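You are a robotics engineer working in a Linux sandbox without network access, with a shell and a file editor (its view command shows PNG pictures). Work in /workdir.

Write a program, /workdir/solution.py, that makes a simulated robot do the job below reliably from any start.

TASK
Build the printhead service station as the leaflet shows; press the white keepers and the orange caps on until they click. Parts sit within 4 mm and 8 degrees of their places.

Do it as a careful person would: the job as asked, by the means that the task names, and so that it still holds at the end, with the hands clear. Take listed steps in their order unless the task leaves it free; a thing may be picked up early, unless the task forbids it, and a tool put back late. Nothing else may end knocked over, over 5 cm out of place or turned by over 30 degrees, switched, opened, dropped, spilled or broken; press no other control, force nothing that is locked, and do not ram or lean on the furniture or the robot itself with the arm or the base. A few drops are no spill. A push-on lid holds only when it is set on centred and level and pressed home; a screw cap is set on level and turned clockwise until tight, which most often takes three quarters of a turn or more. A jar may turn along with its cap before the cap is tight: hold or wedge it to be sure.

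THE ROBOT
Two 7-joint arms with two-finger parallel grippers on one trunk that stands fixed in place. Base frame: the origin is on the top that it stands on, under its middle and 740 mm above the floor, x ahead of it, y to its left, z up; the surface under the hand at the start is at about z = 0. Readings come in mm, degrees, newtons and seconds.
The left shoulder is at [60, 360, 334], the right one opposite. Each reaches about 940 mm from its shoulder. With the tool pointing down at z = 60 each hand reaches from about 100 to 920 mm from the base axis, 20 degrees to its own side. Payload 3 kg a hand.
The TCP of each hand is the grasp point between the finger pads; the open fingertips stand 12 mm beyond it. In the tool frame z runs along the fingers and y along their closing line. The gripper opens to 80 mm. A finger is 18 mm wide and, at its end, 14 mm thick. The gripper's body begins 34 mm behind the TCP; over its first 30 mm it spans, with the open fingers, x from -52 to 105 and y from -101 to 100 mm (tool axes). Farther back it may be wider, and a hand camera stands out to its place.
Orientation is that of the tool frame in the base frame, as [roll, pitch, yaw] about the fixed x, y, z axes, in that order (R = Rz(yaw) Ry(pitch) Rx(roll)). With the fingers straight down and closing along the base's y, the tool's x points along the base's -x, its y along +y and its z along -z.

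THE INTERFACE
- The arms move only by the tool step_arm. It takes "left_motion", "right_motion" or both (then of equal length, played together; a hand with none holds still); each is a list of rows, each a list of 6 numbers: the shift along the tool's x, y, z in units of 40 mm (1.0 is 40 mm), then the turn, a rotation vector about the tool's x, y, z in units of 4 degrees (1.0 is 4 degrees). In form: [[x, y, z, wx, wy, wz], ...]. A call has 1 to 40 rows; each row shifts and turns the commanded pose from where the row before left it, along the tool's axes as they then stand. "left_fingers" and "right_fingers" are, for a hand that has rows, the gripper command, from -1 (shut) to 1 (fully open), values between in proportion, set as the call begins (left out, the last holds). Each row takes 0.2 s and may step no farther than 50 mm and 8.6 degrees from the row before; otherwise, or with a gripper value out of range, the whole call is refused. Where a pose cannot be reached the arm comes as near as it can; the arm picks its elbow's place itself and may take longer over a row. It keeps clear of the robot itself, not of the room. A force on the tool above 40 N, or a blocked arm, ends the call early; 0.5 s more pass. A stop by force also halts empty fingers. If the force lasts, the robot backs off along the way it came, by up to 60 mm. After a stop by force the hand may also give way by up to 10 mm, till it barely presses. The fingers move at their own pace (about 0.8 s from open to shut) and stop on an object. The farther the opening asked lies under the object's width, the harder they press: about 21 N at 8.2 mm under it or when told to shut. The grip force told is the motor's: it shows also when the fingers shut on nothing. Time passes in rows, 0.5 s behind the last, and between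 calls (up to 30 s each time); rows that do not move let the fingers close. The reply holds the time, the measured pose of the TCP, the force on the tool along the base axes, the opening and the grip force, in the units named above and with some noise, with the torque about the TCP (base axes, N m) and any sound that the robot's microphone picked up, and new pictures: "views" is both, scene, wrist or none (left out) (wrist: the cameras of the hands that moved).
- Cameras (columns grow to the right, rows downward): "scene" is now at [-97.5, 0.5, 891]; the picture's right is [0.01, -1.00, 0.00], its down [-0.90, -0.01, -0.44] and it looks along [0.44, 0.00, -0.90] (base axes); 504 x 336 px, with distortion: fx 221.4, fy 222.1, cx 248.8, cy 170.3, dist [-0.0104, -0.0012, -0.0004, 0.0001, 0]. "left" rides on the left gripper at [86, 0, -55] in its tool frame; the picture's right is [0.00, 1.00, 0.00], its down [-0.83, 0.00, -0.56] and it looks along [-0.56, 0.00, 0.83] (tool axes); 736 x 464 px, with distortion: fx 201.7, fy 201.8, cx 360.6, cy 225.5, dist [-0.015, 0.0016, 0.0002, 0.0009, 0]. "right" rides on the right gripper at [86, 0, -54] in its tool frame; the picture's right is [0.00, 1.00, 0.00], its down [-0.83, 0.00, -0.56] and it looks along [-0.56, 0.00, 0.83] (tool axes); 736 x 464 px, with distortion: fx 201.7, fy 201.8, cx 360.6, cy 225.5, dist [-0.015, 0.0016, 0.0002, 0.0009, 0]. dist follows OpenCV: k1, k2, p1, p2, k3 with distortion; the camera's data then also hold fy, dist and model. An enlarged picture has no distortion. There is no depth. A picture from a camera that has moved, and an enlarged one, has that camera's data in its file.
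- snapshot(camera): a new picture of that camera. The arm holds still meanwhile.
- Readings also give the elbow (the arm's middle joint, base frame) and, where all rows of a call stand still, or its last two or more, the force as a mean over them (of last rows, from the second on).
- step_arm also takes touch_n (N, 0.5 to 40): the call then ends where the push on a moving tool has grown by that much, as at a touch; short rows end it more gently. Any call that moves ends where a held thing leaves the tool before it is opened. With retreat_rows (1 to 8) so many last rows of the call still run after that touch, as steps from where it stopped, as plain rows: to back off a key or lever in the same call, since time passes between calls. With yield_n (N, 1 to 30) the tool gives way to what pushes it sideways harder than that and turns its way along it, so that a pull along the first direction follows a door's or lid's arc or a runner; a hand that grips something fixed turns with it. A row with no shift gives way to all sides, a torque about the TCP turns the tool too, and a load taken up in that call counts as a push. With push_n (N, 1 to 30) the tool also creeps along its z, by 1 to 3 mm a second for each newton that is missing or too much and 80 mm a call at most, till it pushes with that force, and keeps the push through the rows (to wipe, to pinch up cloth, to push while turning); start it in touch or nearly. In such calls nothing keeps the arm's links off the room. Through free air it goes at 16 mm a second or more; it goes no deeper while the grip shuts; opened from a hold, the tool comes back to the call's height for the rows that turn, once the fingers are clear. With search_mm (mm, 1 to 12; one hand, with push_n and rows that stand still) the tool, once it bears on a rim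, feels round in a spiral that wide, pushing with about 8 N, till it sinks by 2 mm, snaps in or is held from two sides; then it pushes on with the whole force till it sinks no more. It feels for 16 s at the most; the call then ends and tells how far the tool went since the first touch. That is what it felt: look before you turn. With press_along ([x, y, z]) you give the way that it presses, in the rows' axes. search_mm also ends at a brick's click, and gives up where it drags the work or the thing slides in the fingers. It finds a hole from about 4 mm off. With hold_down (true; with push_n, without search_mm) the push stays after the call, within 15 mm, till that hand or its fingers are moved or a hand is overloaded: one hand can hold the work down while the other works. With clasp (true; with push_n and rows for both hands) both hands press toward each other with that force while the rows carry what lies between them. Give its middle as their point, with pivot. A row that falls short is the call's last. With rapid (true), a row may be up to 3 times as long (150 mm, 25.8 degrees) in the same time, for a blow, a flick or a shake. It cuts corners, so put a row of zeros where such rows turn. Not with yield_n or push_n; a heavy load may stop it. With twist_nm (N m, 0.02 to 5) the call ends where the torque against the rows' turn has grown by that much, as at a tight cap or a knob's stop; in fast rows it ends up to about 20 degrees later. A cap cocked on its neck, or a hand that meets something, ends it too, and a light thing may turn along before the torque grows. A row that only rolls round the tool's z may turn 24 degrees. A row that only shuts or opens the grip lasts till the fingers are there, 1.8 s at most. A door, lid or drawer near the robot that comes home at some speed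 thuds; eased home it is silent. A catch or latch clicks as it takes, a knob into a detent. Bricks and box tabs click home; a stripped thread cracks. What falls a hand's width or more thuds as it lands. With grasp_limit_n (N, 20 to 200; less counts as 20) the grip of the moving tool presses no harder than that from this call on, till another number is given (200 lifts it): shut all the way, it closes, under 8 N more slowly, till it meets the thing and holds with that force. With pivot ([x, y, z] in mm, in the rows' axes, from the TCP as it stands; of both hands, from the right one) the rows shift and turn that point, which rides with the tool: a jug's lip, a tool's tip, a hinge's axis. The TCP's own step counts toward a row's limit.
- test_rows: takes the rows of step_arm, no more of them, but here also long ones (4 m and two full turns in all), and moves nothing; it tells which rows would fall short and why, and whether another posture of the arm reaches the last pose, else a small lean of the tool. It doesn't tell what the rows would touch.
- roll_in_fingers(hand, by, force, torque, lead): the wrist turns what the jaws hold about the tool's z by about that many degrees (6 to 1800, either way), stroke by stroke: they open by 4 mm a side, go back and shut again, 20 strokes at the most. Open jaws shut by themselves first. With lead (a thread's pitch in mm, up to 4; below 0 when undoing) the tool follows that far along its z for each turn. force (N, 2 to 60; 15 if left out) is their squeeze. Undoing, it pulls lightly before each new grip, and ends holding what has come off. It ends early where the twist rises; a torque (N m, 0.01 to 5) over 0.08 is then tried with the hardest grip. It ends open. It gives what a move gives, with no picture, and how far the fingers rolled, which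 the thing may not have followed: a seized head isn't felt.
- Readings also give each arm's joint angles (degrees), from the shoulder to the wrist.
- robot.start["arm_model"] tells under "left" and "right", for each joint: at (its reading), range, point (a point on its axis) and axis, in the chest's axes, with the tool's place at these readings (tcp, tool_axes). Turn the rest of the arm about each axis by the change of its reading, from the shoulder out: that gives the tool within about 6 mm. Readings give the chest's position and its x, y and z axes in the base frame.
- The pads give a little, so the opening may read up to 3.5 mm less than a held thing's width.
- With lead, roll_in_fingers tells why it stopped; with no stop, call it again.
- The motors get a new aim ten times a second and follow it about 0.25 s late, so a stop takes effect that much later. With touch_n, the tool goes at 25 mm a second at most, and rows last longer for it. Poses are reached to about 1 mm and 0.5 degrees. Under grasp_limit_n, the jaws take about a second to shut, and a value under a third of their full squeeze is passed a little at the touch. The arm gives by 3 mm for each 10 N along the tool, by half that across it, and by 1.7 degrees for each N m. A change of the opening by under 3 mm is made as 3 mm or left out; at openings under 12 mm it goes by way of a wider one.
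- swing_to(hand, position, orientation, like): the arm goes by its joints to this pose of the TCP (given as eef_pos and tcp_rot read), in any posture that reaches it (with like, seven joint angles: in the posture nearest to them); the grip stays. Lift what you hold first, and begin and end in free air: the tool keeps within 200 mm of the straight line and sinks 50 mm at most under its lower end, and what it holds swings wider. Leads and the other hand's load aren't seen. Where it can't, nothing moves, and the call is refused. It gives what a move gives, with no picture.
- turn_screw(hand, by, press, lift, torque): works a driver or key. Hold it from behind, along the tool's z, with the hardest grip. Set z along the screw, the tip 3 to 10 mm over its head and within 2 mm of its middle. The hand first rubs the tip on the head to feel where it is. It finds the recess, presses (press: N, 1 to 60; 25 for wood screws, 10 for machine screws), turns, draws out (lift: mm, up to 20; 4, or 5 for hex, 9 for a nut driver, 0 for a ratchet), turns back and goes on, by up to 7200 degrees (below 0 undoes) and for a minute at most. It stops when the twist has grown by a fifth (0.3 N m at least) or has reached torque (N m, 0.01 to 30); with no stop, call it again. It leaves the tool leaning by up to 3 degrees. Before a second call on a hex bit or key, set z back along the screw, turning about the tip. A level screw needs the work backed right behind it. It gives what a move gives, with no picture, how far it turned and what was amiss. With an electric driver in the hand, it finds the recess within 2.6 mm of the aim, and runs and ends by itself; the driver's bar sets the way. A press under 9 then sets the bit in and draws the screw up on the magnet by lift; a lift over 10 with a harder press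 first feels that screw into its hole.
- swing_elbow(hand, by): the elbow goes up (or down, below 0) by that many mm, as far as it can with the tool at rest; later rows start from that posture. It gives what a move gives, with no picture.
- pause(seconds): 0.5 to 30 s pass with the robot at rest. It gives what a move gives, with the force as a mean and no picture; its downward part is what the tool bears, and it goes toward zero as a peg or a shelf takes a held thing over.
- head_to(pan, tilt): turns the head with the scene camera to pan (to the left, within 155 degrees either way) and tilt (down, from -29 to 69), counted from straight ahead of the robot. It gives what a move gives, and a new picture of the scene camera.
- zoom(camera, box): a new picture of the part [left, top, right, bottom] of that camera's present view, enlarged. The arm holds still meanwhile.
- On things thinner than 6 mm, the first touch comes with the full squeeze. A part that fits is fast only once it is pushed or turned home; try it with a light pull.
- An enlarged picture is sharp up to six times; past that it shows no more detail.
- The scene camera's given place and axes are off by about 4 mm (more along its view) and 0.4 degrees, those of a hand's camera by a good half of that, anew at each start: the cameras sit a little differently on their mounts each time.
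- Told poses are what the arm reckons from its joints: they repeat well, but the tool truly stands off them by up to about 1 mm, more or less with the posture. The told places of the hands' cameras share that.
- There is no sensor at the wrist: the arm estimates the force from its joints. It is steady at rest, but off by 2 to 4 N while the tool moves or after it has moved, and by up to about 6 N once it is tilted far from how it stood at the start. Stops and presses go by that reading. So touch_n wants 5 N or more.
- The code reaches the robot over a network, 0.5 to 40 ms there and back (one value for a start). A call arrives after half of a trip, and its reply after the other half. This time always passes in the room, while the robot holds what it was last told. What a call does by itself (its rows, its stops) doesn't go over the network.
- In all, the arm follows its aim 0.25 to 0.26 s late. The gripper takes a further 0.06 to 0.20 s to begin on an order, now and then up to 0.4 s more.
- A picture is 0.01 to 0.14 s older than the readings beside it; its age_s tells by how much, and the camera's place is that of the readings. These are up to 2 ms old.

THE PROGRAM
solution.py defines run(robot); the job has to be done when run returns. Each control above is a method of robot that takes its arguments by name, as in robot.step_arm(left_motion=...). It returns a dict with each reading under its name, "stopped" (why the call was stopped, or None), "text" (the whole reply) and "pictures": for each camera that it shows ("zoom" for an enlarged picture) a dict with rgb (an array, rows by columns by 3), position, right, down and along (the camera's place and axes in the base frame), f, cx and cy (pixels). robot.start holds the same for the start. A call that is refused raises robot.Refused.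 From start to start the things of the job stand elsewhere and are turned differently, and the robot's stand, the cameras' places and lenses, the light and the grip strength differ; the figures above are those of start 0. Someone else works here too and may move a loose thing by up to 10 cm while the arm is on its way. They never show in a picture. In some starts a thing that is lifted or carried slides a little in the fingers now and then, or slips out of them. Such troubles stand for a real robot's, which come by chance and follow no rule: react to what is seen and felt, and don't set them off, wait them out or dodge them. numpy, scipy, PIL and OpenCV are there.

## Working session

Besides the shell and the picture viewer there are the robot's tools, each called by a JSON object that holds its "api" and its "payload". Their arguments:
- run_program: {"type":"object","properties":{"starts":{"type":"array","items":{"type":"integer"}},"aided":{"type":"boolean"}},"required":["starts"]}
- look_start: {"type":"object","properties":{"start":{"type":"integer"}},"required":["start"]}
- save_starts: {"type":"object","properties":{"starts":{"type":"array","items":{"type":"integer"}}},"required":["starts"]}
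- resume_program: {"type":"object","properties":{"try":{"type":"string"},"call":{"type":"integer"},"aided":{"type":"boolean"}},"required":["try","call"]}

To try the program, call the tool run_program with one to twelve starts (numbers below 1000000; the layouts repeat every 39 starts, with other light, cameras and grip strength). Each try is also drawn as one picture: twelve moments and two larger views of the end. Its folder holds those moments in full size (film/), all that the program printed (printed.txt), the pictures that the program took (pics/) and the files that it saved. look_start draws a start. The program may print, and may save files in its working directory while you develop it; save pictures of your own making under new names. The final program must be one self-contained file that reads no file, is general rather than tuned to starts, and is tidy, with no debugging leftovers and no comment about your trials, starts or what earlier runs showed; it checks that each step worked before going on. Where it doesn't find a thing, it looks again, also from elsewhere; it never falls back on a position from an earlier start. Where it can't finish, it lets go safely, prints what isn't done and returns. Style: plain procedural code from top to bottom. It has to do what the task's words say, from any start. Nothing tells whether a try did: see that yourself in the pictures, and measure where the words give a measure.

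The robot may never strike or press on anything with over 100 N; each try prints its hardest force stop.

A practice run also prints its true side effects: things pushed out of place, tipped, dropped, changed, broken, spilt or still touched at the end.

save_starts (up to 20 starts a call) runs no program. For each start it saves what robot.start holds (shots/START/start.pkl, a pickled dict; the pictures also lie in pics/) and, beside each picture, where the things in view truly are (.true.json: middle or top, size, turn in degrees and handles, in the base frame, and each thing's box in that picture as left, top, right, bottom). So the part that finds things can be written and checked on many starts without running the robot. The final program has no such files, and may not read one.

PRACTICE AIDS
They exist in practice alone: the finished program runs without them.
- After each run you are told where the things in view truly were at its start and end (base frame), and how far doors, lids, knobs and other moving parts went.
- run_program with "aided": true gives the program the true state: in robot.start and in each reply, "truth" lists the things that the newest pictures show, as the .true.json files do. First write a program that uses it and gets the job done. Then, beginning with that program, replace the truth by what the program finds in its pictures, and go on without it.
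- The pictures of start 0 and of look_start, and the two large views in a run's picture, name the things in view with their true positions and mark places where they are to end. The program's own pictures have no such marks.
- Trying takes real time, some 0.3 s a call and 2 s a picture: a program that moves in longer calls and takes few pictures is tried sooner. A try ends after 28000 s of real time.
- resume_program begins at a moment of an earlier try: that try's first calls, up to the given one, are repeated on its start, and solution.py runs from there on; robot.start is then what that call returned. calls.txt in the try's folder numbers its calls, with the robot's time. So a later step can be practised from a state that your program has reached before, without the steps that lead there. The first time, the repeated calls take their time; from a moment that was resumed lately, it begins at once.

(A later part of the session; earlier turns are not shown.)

```bash
cd /workdir; cat src/a_geom.py src/a_parts.py src/b_arm.py
```

```text
"""Builds the printhead service station with the two arms, guided by the hand cameras."""

import itertools

import cv2
import numpy as np
from scipy.sparse.csgraph import dijkstra
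from scipy.spatial import ConvexHull
from scipy.spatial.transform import Rotation
from scipy.stats import theilslopes

HANDS = ("left", "right")
RANDOM = np.random.default_rng(0)


# ---------------------------------------------------------------- poses (4 x 4, mm and degrees)


def shift(x=0.0, y=0.0, z=0.0):
    pose = np.eye(4)
    pose[:3, 3] = x, y, z
    return pose


def spin(x=0.0, y=0.0, z=0.0):
    pose = np.eye(4)
    pose[:3, :3] = cv2.Rodrigues(np.radians([x, y, z]))[0]
    return pose


def frame(axes, position):
    pose = shift(*position)
    pose[:3, :3] = Rotation.from_matrix(np.transpose(axes)).as_matrix()
    return pose


def pointing_down(heading, tilt=0.0):
    """A tool orientation: the camera's side faces the heading, and a positive tilt lifts that side."""
    return spin(z=heading) @ spin(x=180) @ spin(y=tilt)


def inverse(pose):
    return np.linalg.inv(pose)


def apply(pose, points):
    points = np.asarray(points, float)
    moved = points @ np.swapaxes(pose[..., :3, :3], -1, -2)
    return moved + (pose[..., :3, 3] if points.ndim == 1 else pose[..., None, :3, 3])


def nudged(pose, step):
    """The pose shifted by step[:3] and turned about its own origin by step[3:], in the outer axes."""
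    result = spin(*step[3:]) @ pose
    result[:3, 3] = pose[:3, 3] + step[:3]
    return result


def step_between(first, second):
    turn = Rotation.from_matrix(second[:3, :3] @ first[:3, :3].T).as_rotvec(degrees=True)
    return np.r_[second[:3, 3] - first[:3, 3], turn]


def near(first, second, mm, degrees):
    step = step_between(first, second)
    return np.linalg.norm(step[:3]) < mm and np.linalg.norm(step[3:]) < degrees


def heading_of(vector):
    return np.degrees(np.arctan2(vector[1], vector[0]))


def unit(vectors):
    return vectors / np.maximum(np.linalg.norm(vectors, axis=-1, keepdims=True), 1e-9)


# ---------------------------------------------------------------- blocks, for keeping clear of things

CUBE = np.array(list(itertools.product((-1, 1), repeat=3)), float)


def block(x0, x1, y0, y1, z0, z1):
    """A block, as the matrix that maps CUBE onto it."""
    return shift((x0 + x1) / 2, (y0 + y1) / 2, (z0 + z1) / 2) @ np.diag([(x1 - x0) / 2, (y1 - y0) / 2, (z1 - z0) / 2, 1])


def drum(x, y, radius, height):
    return [shift(x, y) @ spin(z=turn) @ block(-radius, radius, -0.42 * radius, 0.42 * radius, 0, height)
            for turn in (0, 45, 90, 135)]


def point_gaps(points, blocks):
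    """The distance from each point to the nearest block."""
    half = np.linalg.norm(blocks[:, :3, :3], axis=1)
    local = apply(inverse(blocks), points.reshape(-1, 3))
    outside = np.maximum(np.abs(local) - 1, 0) * half[:, None]
    return np.sqrt((outside ** 2).sum(axis=2).min(axis=0)).reshape(points.shape[:-1])


def block_gaps(first, second):
    """For each of the first blocks, the least gap to the second ones along a separating axis."""
    one, other = np.broadcast_arrays(first[:, None, :3].swapaxes(-1, -2), second[None, :, :3].swapaxes(-1, -2))
    crossed = np.cross(one[:, :, :3, None], other[:, :, None, :3]).reshape(len(first), len(second), 9, 3)
    axes = unit(np.concatenate([one[:, :, :3], other[:, :, :3], crossed], axis=2)).swapaxes(-1, -2)
    apart = np.abs((one[:, :, 3:] - other[:, :, 3:]) @ axes)[:, :, 0]
    return (apart - np.abs(one[:, :, :3] @ axes).sum(axis=2) - np.abs(other[:, :, :3] @ axes).sum(axis=2)).max(axis=2).min(axis=1)


def lowest(blocks):
    return apply(blocks, CUBE)[..., 2].min()


# ---------------------------------------------------------------- shapes of convex solids, for seeing things


def layers(*rectangles, at=(0, 0)):
    """Corners of a solid through level rectangles, each given as (length, width, height)."""
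    return [(at[0] + i * length / 2, at[1] + j * width / 2, z)
            for length, width, z in rectangles for i in (-1, 1) for j in (-1, 1)]


def discs(*circles, at=(0, 0)):
    """Corners of a round solid through level circles, each given as (radius, height)."""
    return [(at[0] + r * np.cos(a), at[1] + r * np.sin(a), z)
            for r, z in circles for a in np.radians(np.arange(0, 360, 15))]


def walls(length, width, thick, low, high, chamfer, at=(0, 0)):
    """Four mitred walls round an opening, chamfered at the mouth."""
    profile = [(0, low), (thick, low), (thick, high), (chamfer, high), (0, high - chamfer)]
    corners = [(-1, -1), (1, -1), (1, 1), (-1, 1), (-1, -1)]
    return [[(at[0] + i * (length / 2 + out), at[1] + j * (width / 2 + out), z) for i, j in ends for out, z in profile]
            for ends in zip(corners, corners[1:])]


def ring(inner, outer, low, high, at=(0, 0)):
    angles = np.radians(np.arange(0, 361, 20))
    return [[(at[0] + r * np.cos(a), at[1] + r * np.sin(a), z) for a in ends for r in (inner, outer) for z in (low, high)]
            for ends in zip(angles, angles[1:])]


def make_shape(solids):
    points, planes, starts, edges, normals = [], [], [], [], []
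    for corners in solids:
        hull = ConvexHull(np.array(corners, float))
        faces, face_of = np.unique(hull.equations.round(4) + 0.0, axis=0, return_inverse=True)
        for triangle, others in enumerate(hull.neighbors):
            for k, other in enumerate(others):
                if triangle < other and face_of[triangle] != face_of[other]:
                    edges.append(np.delete(hull.simplices[triangle], k) + len(points))
                    normals.append(hull.equations[[triangle, other], :3])
        starts.append(len(planes))
        planes.extend(faces)
        points.extend(corners)
    return dict(solids=[np.array(s, float) for s in solids], points=np.array(points, float), planes=np.array(planes),
                starts=np.array(starts), edges=np.array(edges), normals=np.array(normals))


def cast(shape, pose, origin, rays):
    """How far each ray runs before it meets the shape (inf if it misses), and the face's normal there."""
    planes, starts = shape["planes"].astype(np.float32), shape["starts"]
    slope = (rays @ pose[:3, :3]).astype(np.float32) @ planes[:, :3].T
    slope[slope == 0] = 1e-9
    run = -(planes[:, :3] @ apply(inverse(pose), origin) + planes[:, 3]).astype(np.float32) / slope
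    entering = np.where(slope < 0, run, -np.inf)
    enter = np.maximum.reduceat(entering, starts, axis=1)
    leave = np.minimum.reduceat(np.where(slope > 0, run, np.inf), starts, axis=1)
    depth = np.where((enter < leave) & (enter > 0), enter, np.inf).min(axis=1)
    return depth, planes[np.argmax(entering == depth[:, None], axis=1), :3]


# ---------------------------------------------------------------- the parts, each with its origin under its middle

FLOOR = 5.8
WELL, POSTS, WIPER_POCKETS = (-86, 0), ((0, 0), (96, 0)), ((-36, -16), (-36, 16))
CAP_POCKETS = (-28.5, -9.5, 9.5, 28.5)
RIMS = [block(-19.9, 116, -39.9, -37.2, 5.6, 14.5), block(-19.9, 116, 37.2, 39.9, 5.6, 14.5),
        block(113.2, 116, -37.2, 37.2, 5.6, 14.5)]


def make_kind(colour, size, solids, hold=0.0, blocks=None, is_round=False):
    """hold is the height at which the finger pads take the upright part."""
    whole = block(-size[0] / 2, size[0] / 2, -size[1] / 2, size[1] / 2, 0, size[2])
    return dict(colour=colour, size=np.array(size, float), shape=make_shape(solids), hold=hold,
                blocks=np.array(blocks or [whole]), round=is_round)


KINDS = {
    "chassis": make_kind(
        "black", (232, 80, 42),
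        [layers((200, 50, 0), (200, 50, 2.8)), layers((231.7, 79.8, 2.8), (231.7, 79.8, 5.6)),
         *apply(np.array(RIMS), CUBE), *walls(36.8, 52.8, 3, 5.6, 20, 1.5, WELL),
         *(wall for at in WIPER_POCKETS for wall in walls(12.6, 24.6, 3, 5.6, 15, 1.2, at)),
         *(discs((3, 5.6), (3, 40.5), (1.8, 42), at=at) for at in POSTS)],
        blocks=[block(-116, 116, -40, 40, 0, 6), *RIMS, block(-107.4, -64.6, -29.4, 29.4, 0, 20),
                block(-45.3, -26.7, -31.3, 31.3, 0, 15), *(block(x - 3, x + 3, -3, 3, 0, 42) for x, _ in POSTS)]),
    "pad": make_kind("pale", (36, 52, 28), [layers((34.3, 50.3, 0), (36, 52, 0.85), (36, 52, 27), (34, 50, 28))], 22.5),
    "hood": make_kind(
        "grey", (49, 65, 34),
        [*walls(43.6, 59.6, 2.6, 0, 34, 0.01), *(layers((43.6, 3, 30), (43.6, 3, 34), at=(0, y)) for y in range(-20, 21, 10))], 23),
    "spring": make_kind("grey", (12, 12, 20), [discs((5.4, 0), (6, 0.8), (6, 19.2), (5.4, 20))], 16, is_round=True),
    "wiper": make_kind(
        "green", (12, 24, 31),
        [layers((10.5, 22.5, 0), (12, 24, 0.75), (12, 24, 21)), layers((3.2, 22, 21), (1.4, 22, 31))], 20.5,
        blocks=[block(-6, 6, -12, 12, 0, 21), block(-1.6, 1.6, -11, 11, 21, 31)]),
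    "sled": make_kind(
        "blue", (115, 36, 11),
        [layers((78, 36, 0), (78, 36, 6)), *(wall for x in CAP_POCKETS for wall in walls(13.6, 28.6, 3, 6, 11, 1.2, (x, 0))),
         *ring(3.35, 9.5, 0, 5.5, (-48, 0)), *ring(3.35, 9.5, 0, 5.5, (48, 0))], 7,
        blocks=[block(-39, 39, -18, 18, 0, 11), block(-57.5, 57.5, -9.5, 9.5, 0, 5.5)]),
    "keeper": make_kind("pale", (14, 14, 14), [discs((7, 0), (7, 13), (6, 14))], 12, is_round=True),
    "cap": make_kind(
        "orange", (13, 28, 18), [layers((11.4, 26.4, 0), (13, 28, 0.8), (13, 28, 15)), *walls(8.2, 23.2, 2.4, 15, 18, 1)], 13),
}

# The leaflet's steps: each part with its seat in the chassis's frame.
STEPS = [("pad", shift(*WELL, FLOOR)), ("hood", shift(*WELL, FLOOR)),
         *(("spring", shift(*at, FLOOR)) for at in POSTS), *(("wiper", shift(*at, FLOOR)) for at in WIPER_POCKETS),
         ("sled", shift(48, 0, FLOOR + 20)), *(("keeper", shift(*at, FLOOR + 26)) for at in POSTS),
         *(("cap", shift(48 + x, 0, FLOOR + 26)) for x in CAP_POCKETS)]

# How a part can rest, give or take half a turn about the upright.
RESTS = [spin(), spin(x=180), spin(y=90), spin(y=-90), spin(x=90), spin(x=-90)]


def resting(kind, turn, x=0.0, y=0.0, level=0.0):
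    """The pose of a part that is turned so, with its middle over (x, y) and its lowest point on the level."""
    middle = apply(turn, [0, 0, KINDS[kind]["size"][2] / 2])
    return shift(x - middle[0], y - middle[1], level - apply(turn, KINDS[kind]["shape"]["points"])[:, 2].min()) @ turn


def middle_of(thing):
    return apply(thing["pose"], [0, 0, KINDS[thing["kind"]]["size"][2] / 2])


def blocks_of(thing):
    return thing["pose"] @ KINDS[thing["kind"]]["blocks"]


def corners_of(thing):
    return apply(blocks_of(thing), CUBE).reshape(-1, 3)


# ---------------------------------------------------------------- the robot's own build

MOUNT = shift(85.55, 0, -54.2) @ spin(z=90) @ spin(x=-34.23)
PALM = [block(-24, 24, -101, 101, -45, -34), block(-32, 32, -103, 103, -105, -42), block(-52, -28, -40, 40, -90, -38),
        block(30, 88, -35, 35, -105, -47), block(88, 98, -35, 35, -105, -51), block(98, 106, -35, 35, -105, -60)]
FINGER = [block(-9, 9, 0, 14.5, -7, 12), shift(0, 15.5, -5.9) @ spin(x=31) @ block(-10.5, 10.5, -8, 0, -22, 0),
          block(-11.5, 11.5, 8, 27.5, -35, -22)]
STAND = [*drum(0, 0, 48, 88), block(-140, 72, -27, 27, 88, 110), shift(0, 0, 108) @ spin(y=-8) @ block(-22, 18, -16, 16, 0, 800),
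         *(piece for y in (-360, 360) for piece in
           (*drum(60, y, 72, 140), block(-95, 76, y - 94, y + 94, 0, 22), block(-95, 60, y - 72, y + 72, 0, 105)))]

# Sharp edges of one finger, as pairs of ends (x, y out from the pad's face, z in the tool frame).
FINGER_LINES = np.array([
    [(8.93, 9.36, -5.87), (8.83, 9.41, 7.76)], [(7.14, 9.76, 11.01), (7.1, -0.49, 10.79)],
    [(-8.69, 8.06, -5.68), (-8.8, 0.1, -5.41)], [(-8.8, 0.1, -5.41), (-8.66, -0.04, 0.66)],
    [(8.74, 7.97, -6.01), (-7.51, 7.97, -6.04)], [(8.77, 14.41, -5.89), (8.79, 14.29, 7.6)],
    [(8.82, 15.93, -6.18), (10.14, 23.25, -19.19)], [(-8.83, 8.22, -6.64), (-10.06, 15.01, -18.12)],
    [(7.2, 14.46, 11.0), (7.38, 10.5, 10.89)]])


def hand_blocks(opening):
    return np.array([spin(z=side) @ shift(y=opening / 2) @ piece for side in (0, 180) for piece in FINGER] + PALM)


# ---------------------------------------------------------------- the arms' kinematics


def read_arm(reading, hand):
    """The arm's joint axes in the base frame and balls that cover its links, in the posture that the model is told for."""
    model, chest = reading["arm_model"][hand], frame(reading["chest axes"], reading["chest position"])
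    point, axis = apply(chest, model["point"]), unit(np.array(model["axis"]) @ chest[:3, :3].T)
    tool = chest @ frame(model["tool_axes"], model["tcp"])
    shoulder, elbow, wrist = point[1], point[3], point[4]
    forearm = axis[4] * np.sign(axis[4] @ (elbow - wrist))
    bulge = -np.sign(shoulder[1]) * 85 * axis[5]
    balls = [*((0, shoulder - [0, 0, drop], 57) for drop in (60, 120, 180)),
             *((0, shoulder + aside * axis[1], 56) for aside in (-73, 0, 73)),
             *((2, shoulder + part * (point[2] - shoulder), 57) for part in (0.3, 0.55, 0.8)),
             *((2, elbow + aside * axis[3], 57) for aside in (-55, 55)),
             *((4, wrist + up * forearm, 56) for up in (200, 260, 320)),
             *((4, wrist + up * forearm + bulge, radius) for up, radius in ((0, 47), (65, 42), (130, 38))),
             (5, wrist, 53), *((5, apply(tool, [0, 0, z]), 47) for z in (-240, -195)),
             (6, apply(tool, [0, 0, -145]), 48), *((6, apply(tool, [x, 0, -125]), 30) for x in (-55, 55)),
             *((6, apply(tool, [0, y, -68]), 36) for y in (-72, -36, 0, 36, 72)),
             (6, apply(tool, [75, 0, -75]), 34), (6, apply(tool, [-32, 0, -60]), 28),
             *((6, apply(tool, [0, y, -8]), 22) for y in (-45, 0, 45))]
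    link, centre, radius = (np.array(column) for column in zip(*balls))
    limits = np.array(model["range"])
    limits[5, 0] = 3  # the wrist is never bent backwards
    return dict(at=np.array(model["at"]), range=limits, point=point, axis=axis, tool=tool,
                link=link, centre=np.c_[centre, np.ones(len(link))], radius=radius, in_hand=np.arange(len(link)) >= len(link) - 10)


def joint_motion(arm, joint, radians):
    cross = np.cross(np.eye(3), arm["axis"][joint])
    angle = np.asarray(radians)[..., None, None]
    motion = np.zeros(angle.shape[:-2] + (4, 4)) + np.eye(4)
    motion[..., :3, :3] += np.sin(angle) * cross + (1 - np.cos(angle)) * cross @ cross
    motion[..., :3, 3] = arm["point"][joint] - motion[..., :3, :3] @ arm["point"][joint]
    return motion


def link_motions(arm, postures):
    """How each of the seven links has moved from the model's posture."""
    turns = np.radians(postures - arm["at"])
    motions = itertools.accumulate((joint_motion(arm, k, turns[..., k]) for k in range(7)), np.matmul)
    return np.stack(list(motions), axis=-3)


def tool_in(arm, postures):
    return link_motions(arm, postures)[..., 6, :, :] @ arm["tool"]


def angle_about(axis, first, second):
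    return np.arctan2(np.cross(first, second) @ axis, (first * second).sum(-1) - (first @ axis) * (second @ axis))


def two_turns(outer, inner, first, second, branch):
    """The turns about two square axes, the inner one first, that carry one vector onto the other."""
    with np.errstate(invalid="ignore"):
        aside = branch * np.sqrt((first ** 2).sum(-1) - (second @ outer) ** 2 - (first @ inner) ** 2)
    between = np.outer(second @ outer, outer) + np.outer(first @ inner, inner) + np.outer(aside, np.cross(outer, inner))
    return angle_about(outer, between, second), angle_about(inner, first, between)


def postures_for(arm, tool):
    """Joint angles within range that give this tool pose, for the last joint in steps of three degrees."""
    point, axis = arm["point"], arm["axis"]
    last = np.radians(np.arange(*arm["range"][6], 3.0) - arm["at"][6])
    q7, wrist_branch, shoulder_branch = (grid.ravel() for grid in np.meshgrid(last, (-1, 1), (-1, 1)))
    sixth = tool @ inverse(arm["tool"]) @ joint_motion(arm, 6, -q7)
    shoulder = apply(inverse(sixth), point[1]) - point[4]
    upper, fore = (v - (v @ axis[3]) * axis[3] for v in (point[1] - point[3], point[4] - point[3]))
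    with np.errstate(invalid="ignore"):
        inside = np.arccos((upper @ upper + fore @ fore - (shoulder ** 2).sum(-1)) / (2 * np.linalg.norm(upper) * np.linalg.norm(fore)))
    q4 = angle_about(axis[3], fore, upper) - inside
    q5, q6 = two_turns(axis[4], axis[5], shoulder, apply(joint_motion(arm, 3, -q4), point[1]) - point[4], wrist_branch)
    third = (sixth @ joint_motion(arm, 5, -q6) @ joint_motion(arm, 4, -q5) @ joint_motion(arm, 3, -q4))[:, :3, :3]
    q1, q2 = two_turns(axis[0], axis[1], np.tile(axis[2], (len(q7), 1)), third @ axis[2], shoulder_branch)
    rest = (joint_motion(arm, 1, -q2) @ joint_motion(arm, 0, -q1))[:, :3, :3] @ third
    q3 = angle_about(axis[2], axis[3], rest @ axis[3])
    middle = arm["range"].mean(axis=1)
    postures = (np.degrees(np.stack([q1, q2, q3, q4, q5, q6, q7], axis=1)) + arm["at"] - middle + 180) % 360 - 180 + middle
    return postures[joint_room(arm, postures) > 0]


def joint_room(arm, postures):
    return np.minimum(postures - arm["range"][:, 0], arm["range"][:, 1] - postures).min(axis=-1)


def ball_centres(arm, postures):
    return np.einsum("...bij,bj->...bi", link_motions(arm, postures)[..., arm["link"], :3, :], arm["centre"])


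def posture_of(world, hand):
    return np.array(world["now"][hand + "_joint angles"])


def tool_of(world, hand):
    pose = shift(*world["now"][hand + "_eef_pos"])
    pose[:3, :3] = Rotation.from_euler("xyz", world["now"][hand + "_tcp_rot"], degrees=True).as_matrix()
    return pose


def other_hand(hand):
    return HANDS[hand == "left"]


def side_of(hand):
    return 1 if hand == "left" else -1


# ---------------------------------------------------------------- keeping clear


def obstacles(world, without=None):
    things = [blocks_of(thing) for thing in world["things"] if thing is not without and thing is not world["held"]]
    return np.concatenate([STAND, world["room"], *things])


def clearance(world, hand, postures, blocks, with_hand=True):
    """The least gap in each posture between the arm and the bench, the blocks, its own foot and the other arm."""
    arm, other = world["arms"][hand], world["arms"][other_hand(hand)]
    centres, radius = ball_centres(arm, postures), arm["radius"]
    loose = (arm["link"] > 0) & (with_hand | ~arm["in_hand"])
    room = np.minimum(point_gaps(centres[:, loose], blocks), centres[:, loose, 2]) - radius[loose]
    front, foot = arm["link"] > 3, arm["link"] == 0
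    own = np.linalg.norm(centres[:, front, None] - centres[:, None, foot], axis=3) - radius[front, None] - radius[foot]
    beside = ball_centres(other, world["other posture"][hand])
    mutual = np.linalg.norm(centres[:, :, None] - beside, axis=3) - radius[:, None] - other["radius"]
    return np.minimum(room.min(axis=1), np.minimum(own.min(axis=(1, 2)), mutual.min(axis=(1, 2))))


def strain(world, hand, postures, blocks):
    """How awkward each posture is: little room to things and to the joints' ends, a twisted arm."""
    gap, room = clearance(world, hand, postures, blocks, with_hand=False), joint_room(world["arms"][hand], postures)
    cost = 150 / np.maximum(gap + 5, 1) + 80 / (room + 2) + np.abs(postures) @ [0.02, 0.01, 0.04, 0, 0.03, 0, 0]
    return np.where((gap > 2) & (room > 1.5), cost, np.inf)


def stances(world, hand, tool, opening, blocks, rise):
    """Postures at some height over the tool pose from which the arm can come straight down to it, with their costs."""
    arm, pieces = world["arms"][hand], tool @ hand_blocks(opening)
    gaps = block_gaps(pieces, blocks)
    if gaps.min() < 0.3 or lowest(pieces) < 0.5 or block_gaps(shift(z=rise) @ pieces, blocks).min() < min(gaps.min(), 4):
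        return np.zeros((0, 7)), np.zeros(0)
    low, high = postures_for(arm, tool), postures_for(arm, shift(z=rise) @ tool)
    if not len(low) or not len(high):
        return np.zeros((0, 7)), np.zeros(0)
    apart = np.linalg.norm(high[:, None] - low, axis=2)
    below = np.argmin(apart, axis=1)
    costs = (strain(world, hand, high, blocks) + strain(world, hand, low, blocks)[below]) / 2 + 0.2 * apart.min(axis=1)
    usable = np.isfinite(costs) & (apart.min(axis=1) < 10 + 0.7 * rise)
    return high[usable], costs[usable] + 40 / (gaps[:6].min() + 1) + 80 / (gaps[6:].min() + 1)


def best_stance(choices, start):
    postures, costs = choices
    if not len(costs):
        return np.inf, None
    costs = costs + 0.04 * np.abs(postures - start).max(axis=1)
    return costs.min(), postures[np.argmin(costs)]


def swing_is_clear(world, hand, first, second, blocks, margin):
    way = np.linspace(first, second, int(np.abs(second - first).max() / 3) + 3)
    tools = tool_in(world["arms"][hand], way)
    places = tools[:, :3, 3]
    stray = np.linalg.norm(places - np.linspace(places[0], places[-1], len(way)), axis=1).max()
    floor = min(places[0, 2], places[-1, 2])
    if stray > 160 or places[:, 2].min() < max(floor - 30, min(floor - 3, 90)):
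        return False
    gaps = clearance(world, hand, way, blocks)
    if world["held"]:
        carried = apply(tools @ world["held"]["grip"], corners_of(dict(world["held"], pose=shift())))
        gaps = np.minimum(gaps, np.minimum(point_gaps(carried, blocks), carried[..., 2]).min(axis=1))
    return gaps.min() >= min(margin, gaps[0] - 1, gaps[-1] - 1)


def plan_swings(world, hand, goal, barred):
    """Postures on a clear way to the goal, each reached from the one before by an even turn of all joints."""
    arm, blocks, start = world["arms"][hand], obstacles(world), posture_of(world, hand)
    nodes, verdicts = [start, goal, world["other posture"][other_hand(hand)], *world["trail"][hand][-5:-1]], {}
    for rise, spread, margin in ((50, 12, 18), (130, 20, 14), (220, 30, 10), (300, 30, 8), (90, 45, 8), (170, 45, 6)):
        for end in (start, goal):
            lifted = postures_for(arm, shift(z=rise) @ tool_in(arm, end))
            nodes += sorted(lifted, key=lambda posture: np.linalg.norm(posture - end))[:1]
            if rise > 50 and len(lifted):
                nodes += list(RANDOM.permutation(lifted[clearance(world, hand, lifted, blocks) > 25])[:8])
        tries = start + RANDOM.random((400, 1)) * (goal - start) + RANDOM.normal(0, spread, (400, 7))
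        tries = tries[(joint_room(arm, tries) > 3) & (tool_in(arm, tries)[:, 2, 3] > 110)]
        nodes += list(tries[clearance(world, hand, tries, blocks) > 25][:25]) if len(tries) else []
        lengths = 40 + np.linalg.norm((np.array(nodes)[:, None] - nodes) * [1, 1.5, 1, 1.5, 0.7, 1, 0.3], axis=2)
        verdicts = {pair: True for pair, clear in verdicts.items() if clear}
        for _ in range(250):
            before = dijkstra(lengths, indices=1, return_predecessors=True)[1]
            if before[0] < 0:
                break
            route = [0]
            while route[-1] != 1:
                route.append(before[route[-1]])
            for pair in zip(route, route[1:]):
                first, second = nodes[pair[0]], nodes[pair[1]]
                refused = any(np.abs(np.r_[first, second] - swing).max() < 3 for swing in barred)
                if not verdicts.get(pair) and (refused or not swing_is_clear(world, hand, first, second, blocks, margin)):
                    lengths[pair], lengths[pair[::-1]] = 0, 0
                    break
                verdicts[pair] = True
            else:
                return [nodes[k] for k in route[1:]]
    return None
```

```bash
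cd /workdir; cat src/c_edges.py src/d_move.py
```

```text
# ---------------------------------------------------------------- fitting shapes to the edges in pictures

EDGE_STEP = 0.35


def project(view, points):
    seen = apply(inverse(view["eye"]), points)
    return view["f"] * seen[..., :2] / np.maximum(seen[..., 2:], 1.0) + view["centre"]


def rays_through(view, pixels):
    flat = (np.asarray(pixels, float) - view["centre"]) / view["f"]
    return unit(np.concatenate([flat, np.ones_like(flat[..., :1])], axis=-1) @ view["eye"][:3, :3].T)


def on_level(view, pixels, height):
    rays, eye = rays_through(view, pixels), view["eye"][:3, 3]
    return eye + rays * (height - eye[2]) / np.minimum(rays[..., 2:], -1e-3)


def in_picture(view, pixels, border):
    rows, columns = view["rgb"].shape[:2]
    return ((pixels >= border) & (pixels <= np.array([columns, rows]) - 1 - border)).all(axis=-1)


def across(view, points, directions):
    along = unit(project(view, points + 0.01 * unit(directions)) - project(view, points))
    return along[:, ::-1] * [1, -1]


def sample(image, pixels):
    pixels = pixels.astype(np.float32)
    return cv2.remap(image, pixels[..., 0], pixels[..., 1], cv2.INTER_LINEAR, borderMode=cv2.BORDER_REPLICATE)


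def visible_edges(view, shape, pose, others):
    """Points (in the shape's frame) on those of its edges that show past the other shapes, with their directions."""
    eye = view["eye"][:3, 3]
    ends = shape["points"][shape["edges"]]
    facing = np.einsum("eij,ej->ei", shape["normals"], apply(inverse(pose), eye) - ends[:, 0]) > 0
    sharp = np.einsum("ej,ej->e", shape["normals"][:, 0], shape["normals"][:, 1]) < 0.9
    ends = ends[(facing[:, 0] != facing[:, 1]) | (facing[:, 0] & sharp)]
    length = np.linalg.norm(np.diff(project(view, apply(pose, ends)), axis=1)[:, 0], axis=1)
    counts = np.clip(np.ceil(length / np.clip(length.sum() / 150, 3, 9)), 1, 150).astype(int)
    directions = np.repeat(ends[:, 1] - ends[:, 0], counts, axis=0)
    part = np.concatenate([(np.arange(n) + 0.5) / n for n in counts])
    points = np.repeat(ends[:, 0], counts, axis=0) + part[:, None] * directions
    keep = in_picture(view, project(view, apply(pose, points)), 4)
    points, directions = points[keep], directions[keep]
    placed = apply(pose, points)
    pixels, normals = project(view, placed), across(view, placed, directions @ pose[:3, :3].T)
    distance = np.linalg.norm(placed - eye, axis=1)
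    (one, one_normal), (two, two_normal) = (cast(shape, pose, eye, rays_through(view, pixels + side * normals))
                                            for side in (-0.3, 0.3))
    slack = 0.3 + 2 * distance / view["f"]
    folded = (np.einsum("ij,ij->i", one_normal, two_normal) < 0.9) & (np.minimum(one, two) > distance - slack)
    stepped = (np.maximum(one, two) > distance + 2 * slack) & (np.minimum(one, two) > distance - slack - 2)
    keep = folded | stepped
    for other, other_pose in others:
        for side in (-3, 3):
            keep &= cast(other, other_pose, eye, rays_through(view, pixels + side * normals))[0] > distance - 0.5
    return points[keep], directions[keep]


def edge_candidates(view, pixels, normals, reach):
    """Offsets and clearness (0 to 1) of the picture's edges along each normal."""
    offsets = np.arange(-reach - 2.0, reach + 3.0)
    line = pixels[:, None] + offsets[None, :, None] * normals[:, None]
    tangent = (normals[:, ::-1] * [1, -1])[:, None]
    profile = sum(sample(view["tone"], line + k * tangent) for k in (-2, 0, 2)) / 3
    slope = np.linalg.norm(profile[:, 2:] - profile[:, :-2], axis=2)
    before, middle, after = slope[:, :-2], slope[:, 1:-1], slope[:, 2:]
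    bend = np.minimum(before - 2 * middle + after, -1e-6)
    clear = np.where((middle > before) & (middle >= after), middle ** 3 / (middle ** 3 + EDGE_STEP ** 3), 0.0)
    return offsets[2:-2] + np.clip(0.5 * (before - after) / bend, -1, 1), clear * np.sqrt(np.minimum(middle / (4 * EDGE_STEP), 1))


def edge_terms(views, edges_in, pose, spread):
    """For the model's edge points: how a step of the pose moves them, and the picture's edges near them."""
    found = []
    for view in views:
        points, directions = edges_in(view, pose)
        if len(points):
            pixels, normals = project(view, apply(pose, points)), across(view, apply(pose, points), directions @ pose[:3, :3].T)
            slopes = [((project(view, apply(nudged(pose, step), points)) - pixels) * normals).sum(axis=1) / 0.01
                      for step in 0.01 * np.eye(6)]
            found.append((view, pixels, normals, np.transpose(slopes)))
    if not found:
        return None
    slopes = np.concatenate([entry[3] for entry in found])
    reach = int(np.clip(2.5 * np.linalg.norm(slopes * spread, axis=1).max(), 6, 90))
    offsets, clear = zip(*(edge_candidates(*entry[:3], reach) for entry in found))
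    return slopes, np.concatenate(offsets), np.concatenate(clear)


def search_step(slopes, clear, spread):
    """The step, of many tried within the spread, that brings the most model points onto edges."""
    reach = clear.shape[1] // 2
    blur = max(1.2, reach / 14)
    kernel = np.exp(-0.5 * (np.subtract.outer(np.arange(2 * reach + 1), np.arange(2 * reach + 1)) / blur) ** 2)
    chosen = np.arange(0, len(slopes), len(slopes) // 300 + 1)
    support = np.pad((clear[chosen, :, None] * kernel).max(axis=1), ((0, 0), (1, 1)))
    steps = RANDOM.normal(0, 1, (5000, 6))
    columns = np.clip(np.rint(steps * spread @ slopes[chosen].T).astype(int) + reach + 1, 0, 2 * reach + 2)
    scores = support[np.arange(len(chosen)), columns].mean(axis=1) - 0.002 * (steps ** 2).sum(axis=1)
    return steps[np.argmax(scores)] * spread, blur


def fit_edges(views, edges_in, start, spread):
    """The pose near the start whose edges best match the pictures, and the share of its edges that were found."""
    pose, spread, share = start, np.array(spread, float), 0.0
    for stage in range(3):
        terms = edge_terms(views, edges_in, pose, spread * (stage == 0))
        if terms is None:
            return start, 0.0
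        slopes, offsets, clear = terms
        step, blur = search_step(slopes, clear, spread) if stage == 0 else (np.zeros(6), 1.2)
        for width in (1.5 * blur, blur, blur, 1.5, 1.0):
            weights = clear * np.exp(-0.5 * ((offsets - (slopes @ step)[:, None]) / width) ** 2)
            support = weights.sum(axis=1)
            targets = (weights * offsets).sum(axis=1) / np.maximum(support, 1e-9)
            trust = support / (support + 0.15)
            weighted = slopes.T * trust / (3 * width) ** 2
            step = np.linalg.solve(weighted @ slopes + np.diag(spread ** -2.0),
                                   weighted @ targets - step_between(start, pose) / spread ** 2)
            share = trust.mean()
        pose = nudged(pose, step)
    return pose, share


def fit_shape(view, shape, start, spread, others):
    return fit_edges([view], lambda seen, pose: visible_edges(seen, shape, pose, others), start, spread)


# ---------------------------------------------------------------- moving and looking


def call(world, method, **arguments):
    reply = getattr(world["robot"], method)(**arguments)
    world["now"].update(reply)
    world["clicks"] += "snap" in reply["text"]
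    return reply


def rows_between(start, goal, stride):
    step = step_between(start, goal)
    count = int(np.ceil(max(np.linalg.norm(step[:3]) / stride, np.linalg.norm(step[3:]) / 6, 1)))
    return [np.r_[step[:3] @ axes / 40 / count, step[3:] @ axes / 4 / count].tolist()
            for axes in (nudged(start, step * k / count)[:3, :3] for k in range(count))]


def in_reach(world, hand, goal):
    rows = rows_between(world["aim"][hand], goal, 25)[:40]
    return "fall short" not in world["robot"].test_rows(**{hand + "_motion": rows})["text"]


def glide(world, hand, goal, stride=25.0, **options):
    """Moves the tool straight to the goal; tells whether it got there."""
    rows = rows_between(world["aim"][hand], goal, stride)
    for first in range(0, len(rows), 40):
        if call(world, "step_arm", **{hand + "_motion": rows[first:first + 40]}, **options)["stopped"]:
            break
    arrived = not world["now"]["stopped"] and near(tool_of(world, hand), goal, 4, 2)
    world["aim"][hand] = goal if arrived else tool_of(world, hand)
    return arrived


def set_fingers(world, hand, opening, **options):
    command = float(np.clip(opening / 40 - 1, -1, 1))
    call(world, "step_arm", **{hand + "_motion": [[0.0] * 6] * 3, hand + "_fingers": command}, **options)


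def stands_as(world, hand, posture):
    """Whether the arm's links are about where the posture has them."""
    now, wanted = ball_centres(world["arms"][hand], np.array([posture_of(world, hand), posture]))
    return np.linalg.norm(now - wanted, axis=1).max() < 50


def swing(world, hand, goal):
    """Brings the arm to the posture by a clear way; tells whether it got there."""
    arm, barred = world["arms"][hand], []
    for _ in range(5):
        route = plan_swings(world, hand, goal, barred)
        if route is None:
            return False
        for posture in route:
            tool = tool_in(arm, posture)
            angles = Rotation.from_matrix(tool[:3, :3]).as_euler("xyz", degrees=True)
            try:
                call(world, "swing_to", hand=hand, position=tool[:3, 3].tolist(), orientation=angles.tolist(), like=posture.tolist())
            except world["robot"].Refused:
                barred.append(np.r_[posture_of(world, hand), posture])
                break
            if world["now"]["stopped"]:
                world["aim"][hand] = tool_of(world, hand)
                return False
            world["aim"][hand] = tool
            world["trail"][hand].append(posture)
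            if not stands_as(world, hand, posture):
                break
        else:
            return True
    return False


def swing_to_pose(world, hand, tool):
    choices = stances(world, hand, tool, 80, obstacles(world), 0)
    posture = best_stance(choices, posture_of(world, hand))[1]
    return posture is not None and swing(world, hand, posture)


def parking_posture(arm, hand):
    postures = postures_for(arm, shift(430, 520 * side_of(hand), 330) @ pointing_down(180 + 20 * side_of(hand)))
    return postures[np.argmin(np.abs(postures[:, [0, 2, 4]]).sum(axis=1))]


def is_parked(world, hand):
    return stands_as(world, hand, world["other posture"][other_hand(hand)])


def park(world, hand):
    """Puts the arm aside, where it leaves the bench to the other one."""
    return is_parked(world, hand) or swing(world, hand, world["other posture"][other_hand(hand)])


def enlarge(world, hand, box):
    picture = call(world, "zoom", camera=hand, box=[float(edge) for edge in box])["pictures"]["zoom"]
    tool = frame([picture["right"], picture["down"], picture["along"]], picture["position"]) @ inverse(MOUNT)
    tool[:3, 3] = (tool[:3, 3] + world["now"][hand + "_eef_pos"]) / 2
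    return dict(rgb=picture["rgb"], tone=cv2.GaussianBlur(np.sqrt(picture["rgb"].astype(np.float32) + 4), (0, 0), 0.9),
                hand=hand, tool=tool, eye=tool @ world["mount"][hand], f=picture["f"],
                centre=np.array([picture["cx"], picture["cy"]]), opening=world["now"][hand + "_width"],
                postures={each: posture_of(world, each) for each in HANDS})


def look(world, hand, points, margin):
    """An enlarged picture from the hand's camera that holds the points, with a margin in mm round them."""
    lens = world["robot"].start["pictures"][hand]
    whole = np.array(lens["rgb"].shape[1::-1], float)
    camera = dict(eye=tool_of(world, hand) @ world["mount"][hand], f=lens["f"], centre=np.array([lens["cx"], lens["cy"]]))
    pixels = project(camera, (np.reshape(points, (-1, 1, 3)) + margin * np.r_[np.eye(3), -np.eye(3)]).reshape(-1, 3))
    half = whole / 2 * np.clip((np.ptp(pixels, axis=0) / whole).max(), 1 / 6, 0.7)
    middle = np.clip((pixels.min(axis=0) + pixels.max(axis=0)) / 2, half, whole - half)
    return enlarge(world, hand, np.r_[middle - half, middle + half])


def finger_edges(view, pose):
    """Points on the fingers' sharp edges, in the frame of the camera as it should sit."""
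    lines = np.concatenate([(FINGER_LINES + [0, view["opening"] / 2, 0]) * [1, side, 1] for side in (-1, 1)])
    lines = apply(inverse(MOUNT), lines)
    points = np.concatenate([np.linspace(first, second, 16)[1:-1] for first, second in lines])
    keep = in_picture(view, project(view, apply(pose, points)), 5)
    return points[keep], np.repeat(lines[:, 1] - lines[:, 0], 14, axis=0)[keep]


def calibrate_camera(world, hand):
    """Finds how the camera sits on its mount from where it sees the open fingers; tells whether they were found."""
    views = [dict(look(world, hand, apply(tool_of(world, hand), [0, side * 48, -3]), 19), eye=MOUNT) for side in (-1, 1)]
    pose, share = fit_edges(views, finger_edges, MOUNT, [2.5, 2.5, 2.5, 0.25, 0.25, 0.25])
    world["mount"][hand] = MOUNT @ inverse(pose) @ MOUNT
    note('calibrated', step_between(MOUNT, world['mount'][hand]), share)
    return share > 0.7


def make_world(robot):
    arms = {hand: read_arm(robot.start, hand) for hand in HANDS}
    world = dict(robot=robot, now=dict(robot.start), arms=arms, things=[], held=None, mount=dict.fromkeys(HANDS, MOUNT),
                 room=leaflet_blocks(shift(445), 700), bench=(-700, 700), mishaps=0, clicks=0, dismissed=[], stale=True)
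    world["bench tint"], world["trail"] = {}, {hand: [] for hand in HANDS}
    world["aim"] = {hand: tool_of(world, hand) for hand in HANDS}
    world["other posture"] = {other_hand(hand): parking_posture(arms[hand], hand) for hand in HANDS}
    return world


def leaflet_blocks(foot, width):
    """The leaning leaflet, from the middle of its lower edge, and the wall behind it."""
    return foot @ np.array([spin(y=35) @ block(0, 60, -width / 2, width / 2, 0, 330), block(195, 300, -1500, 1500, 0, 1500)])
```

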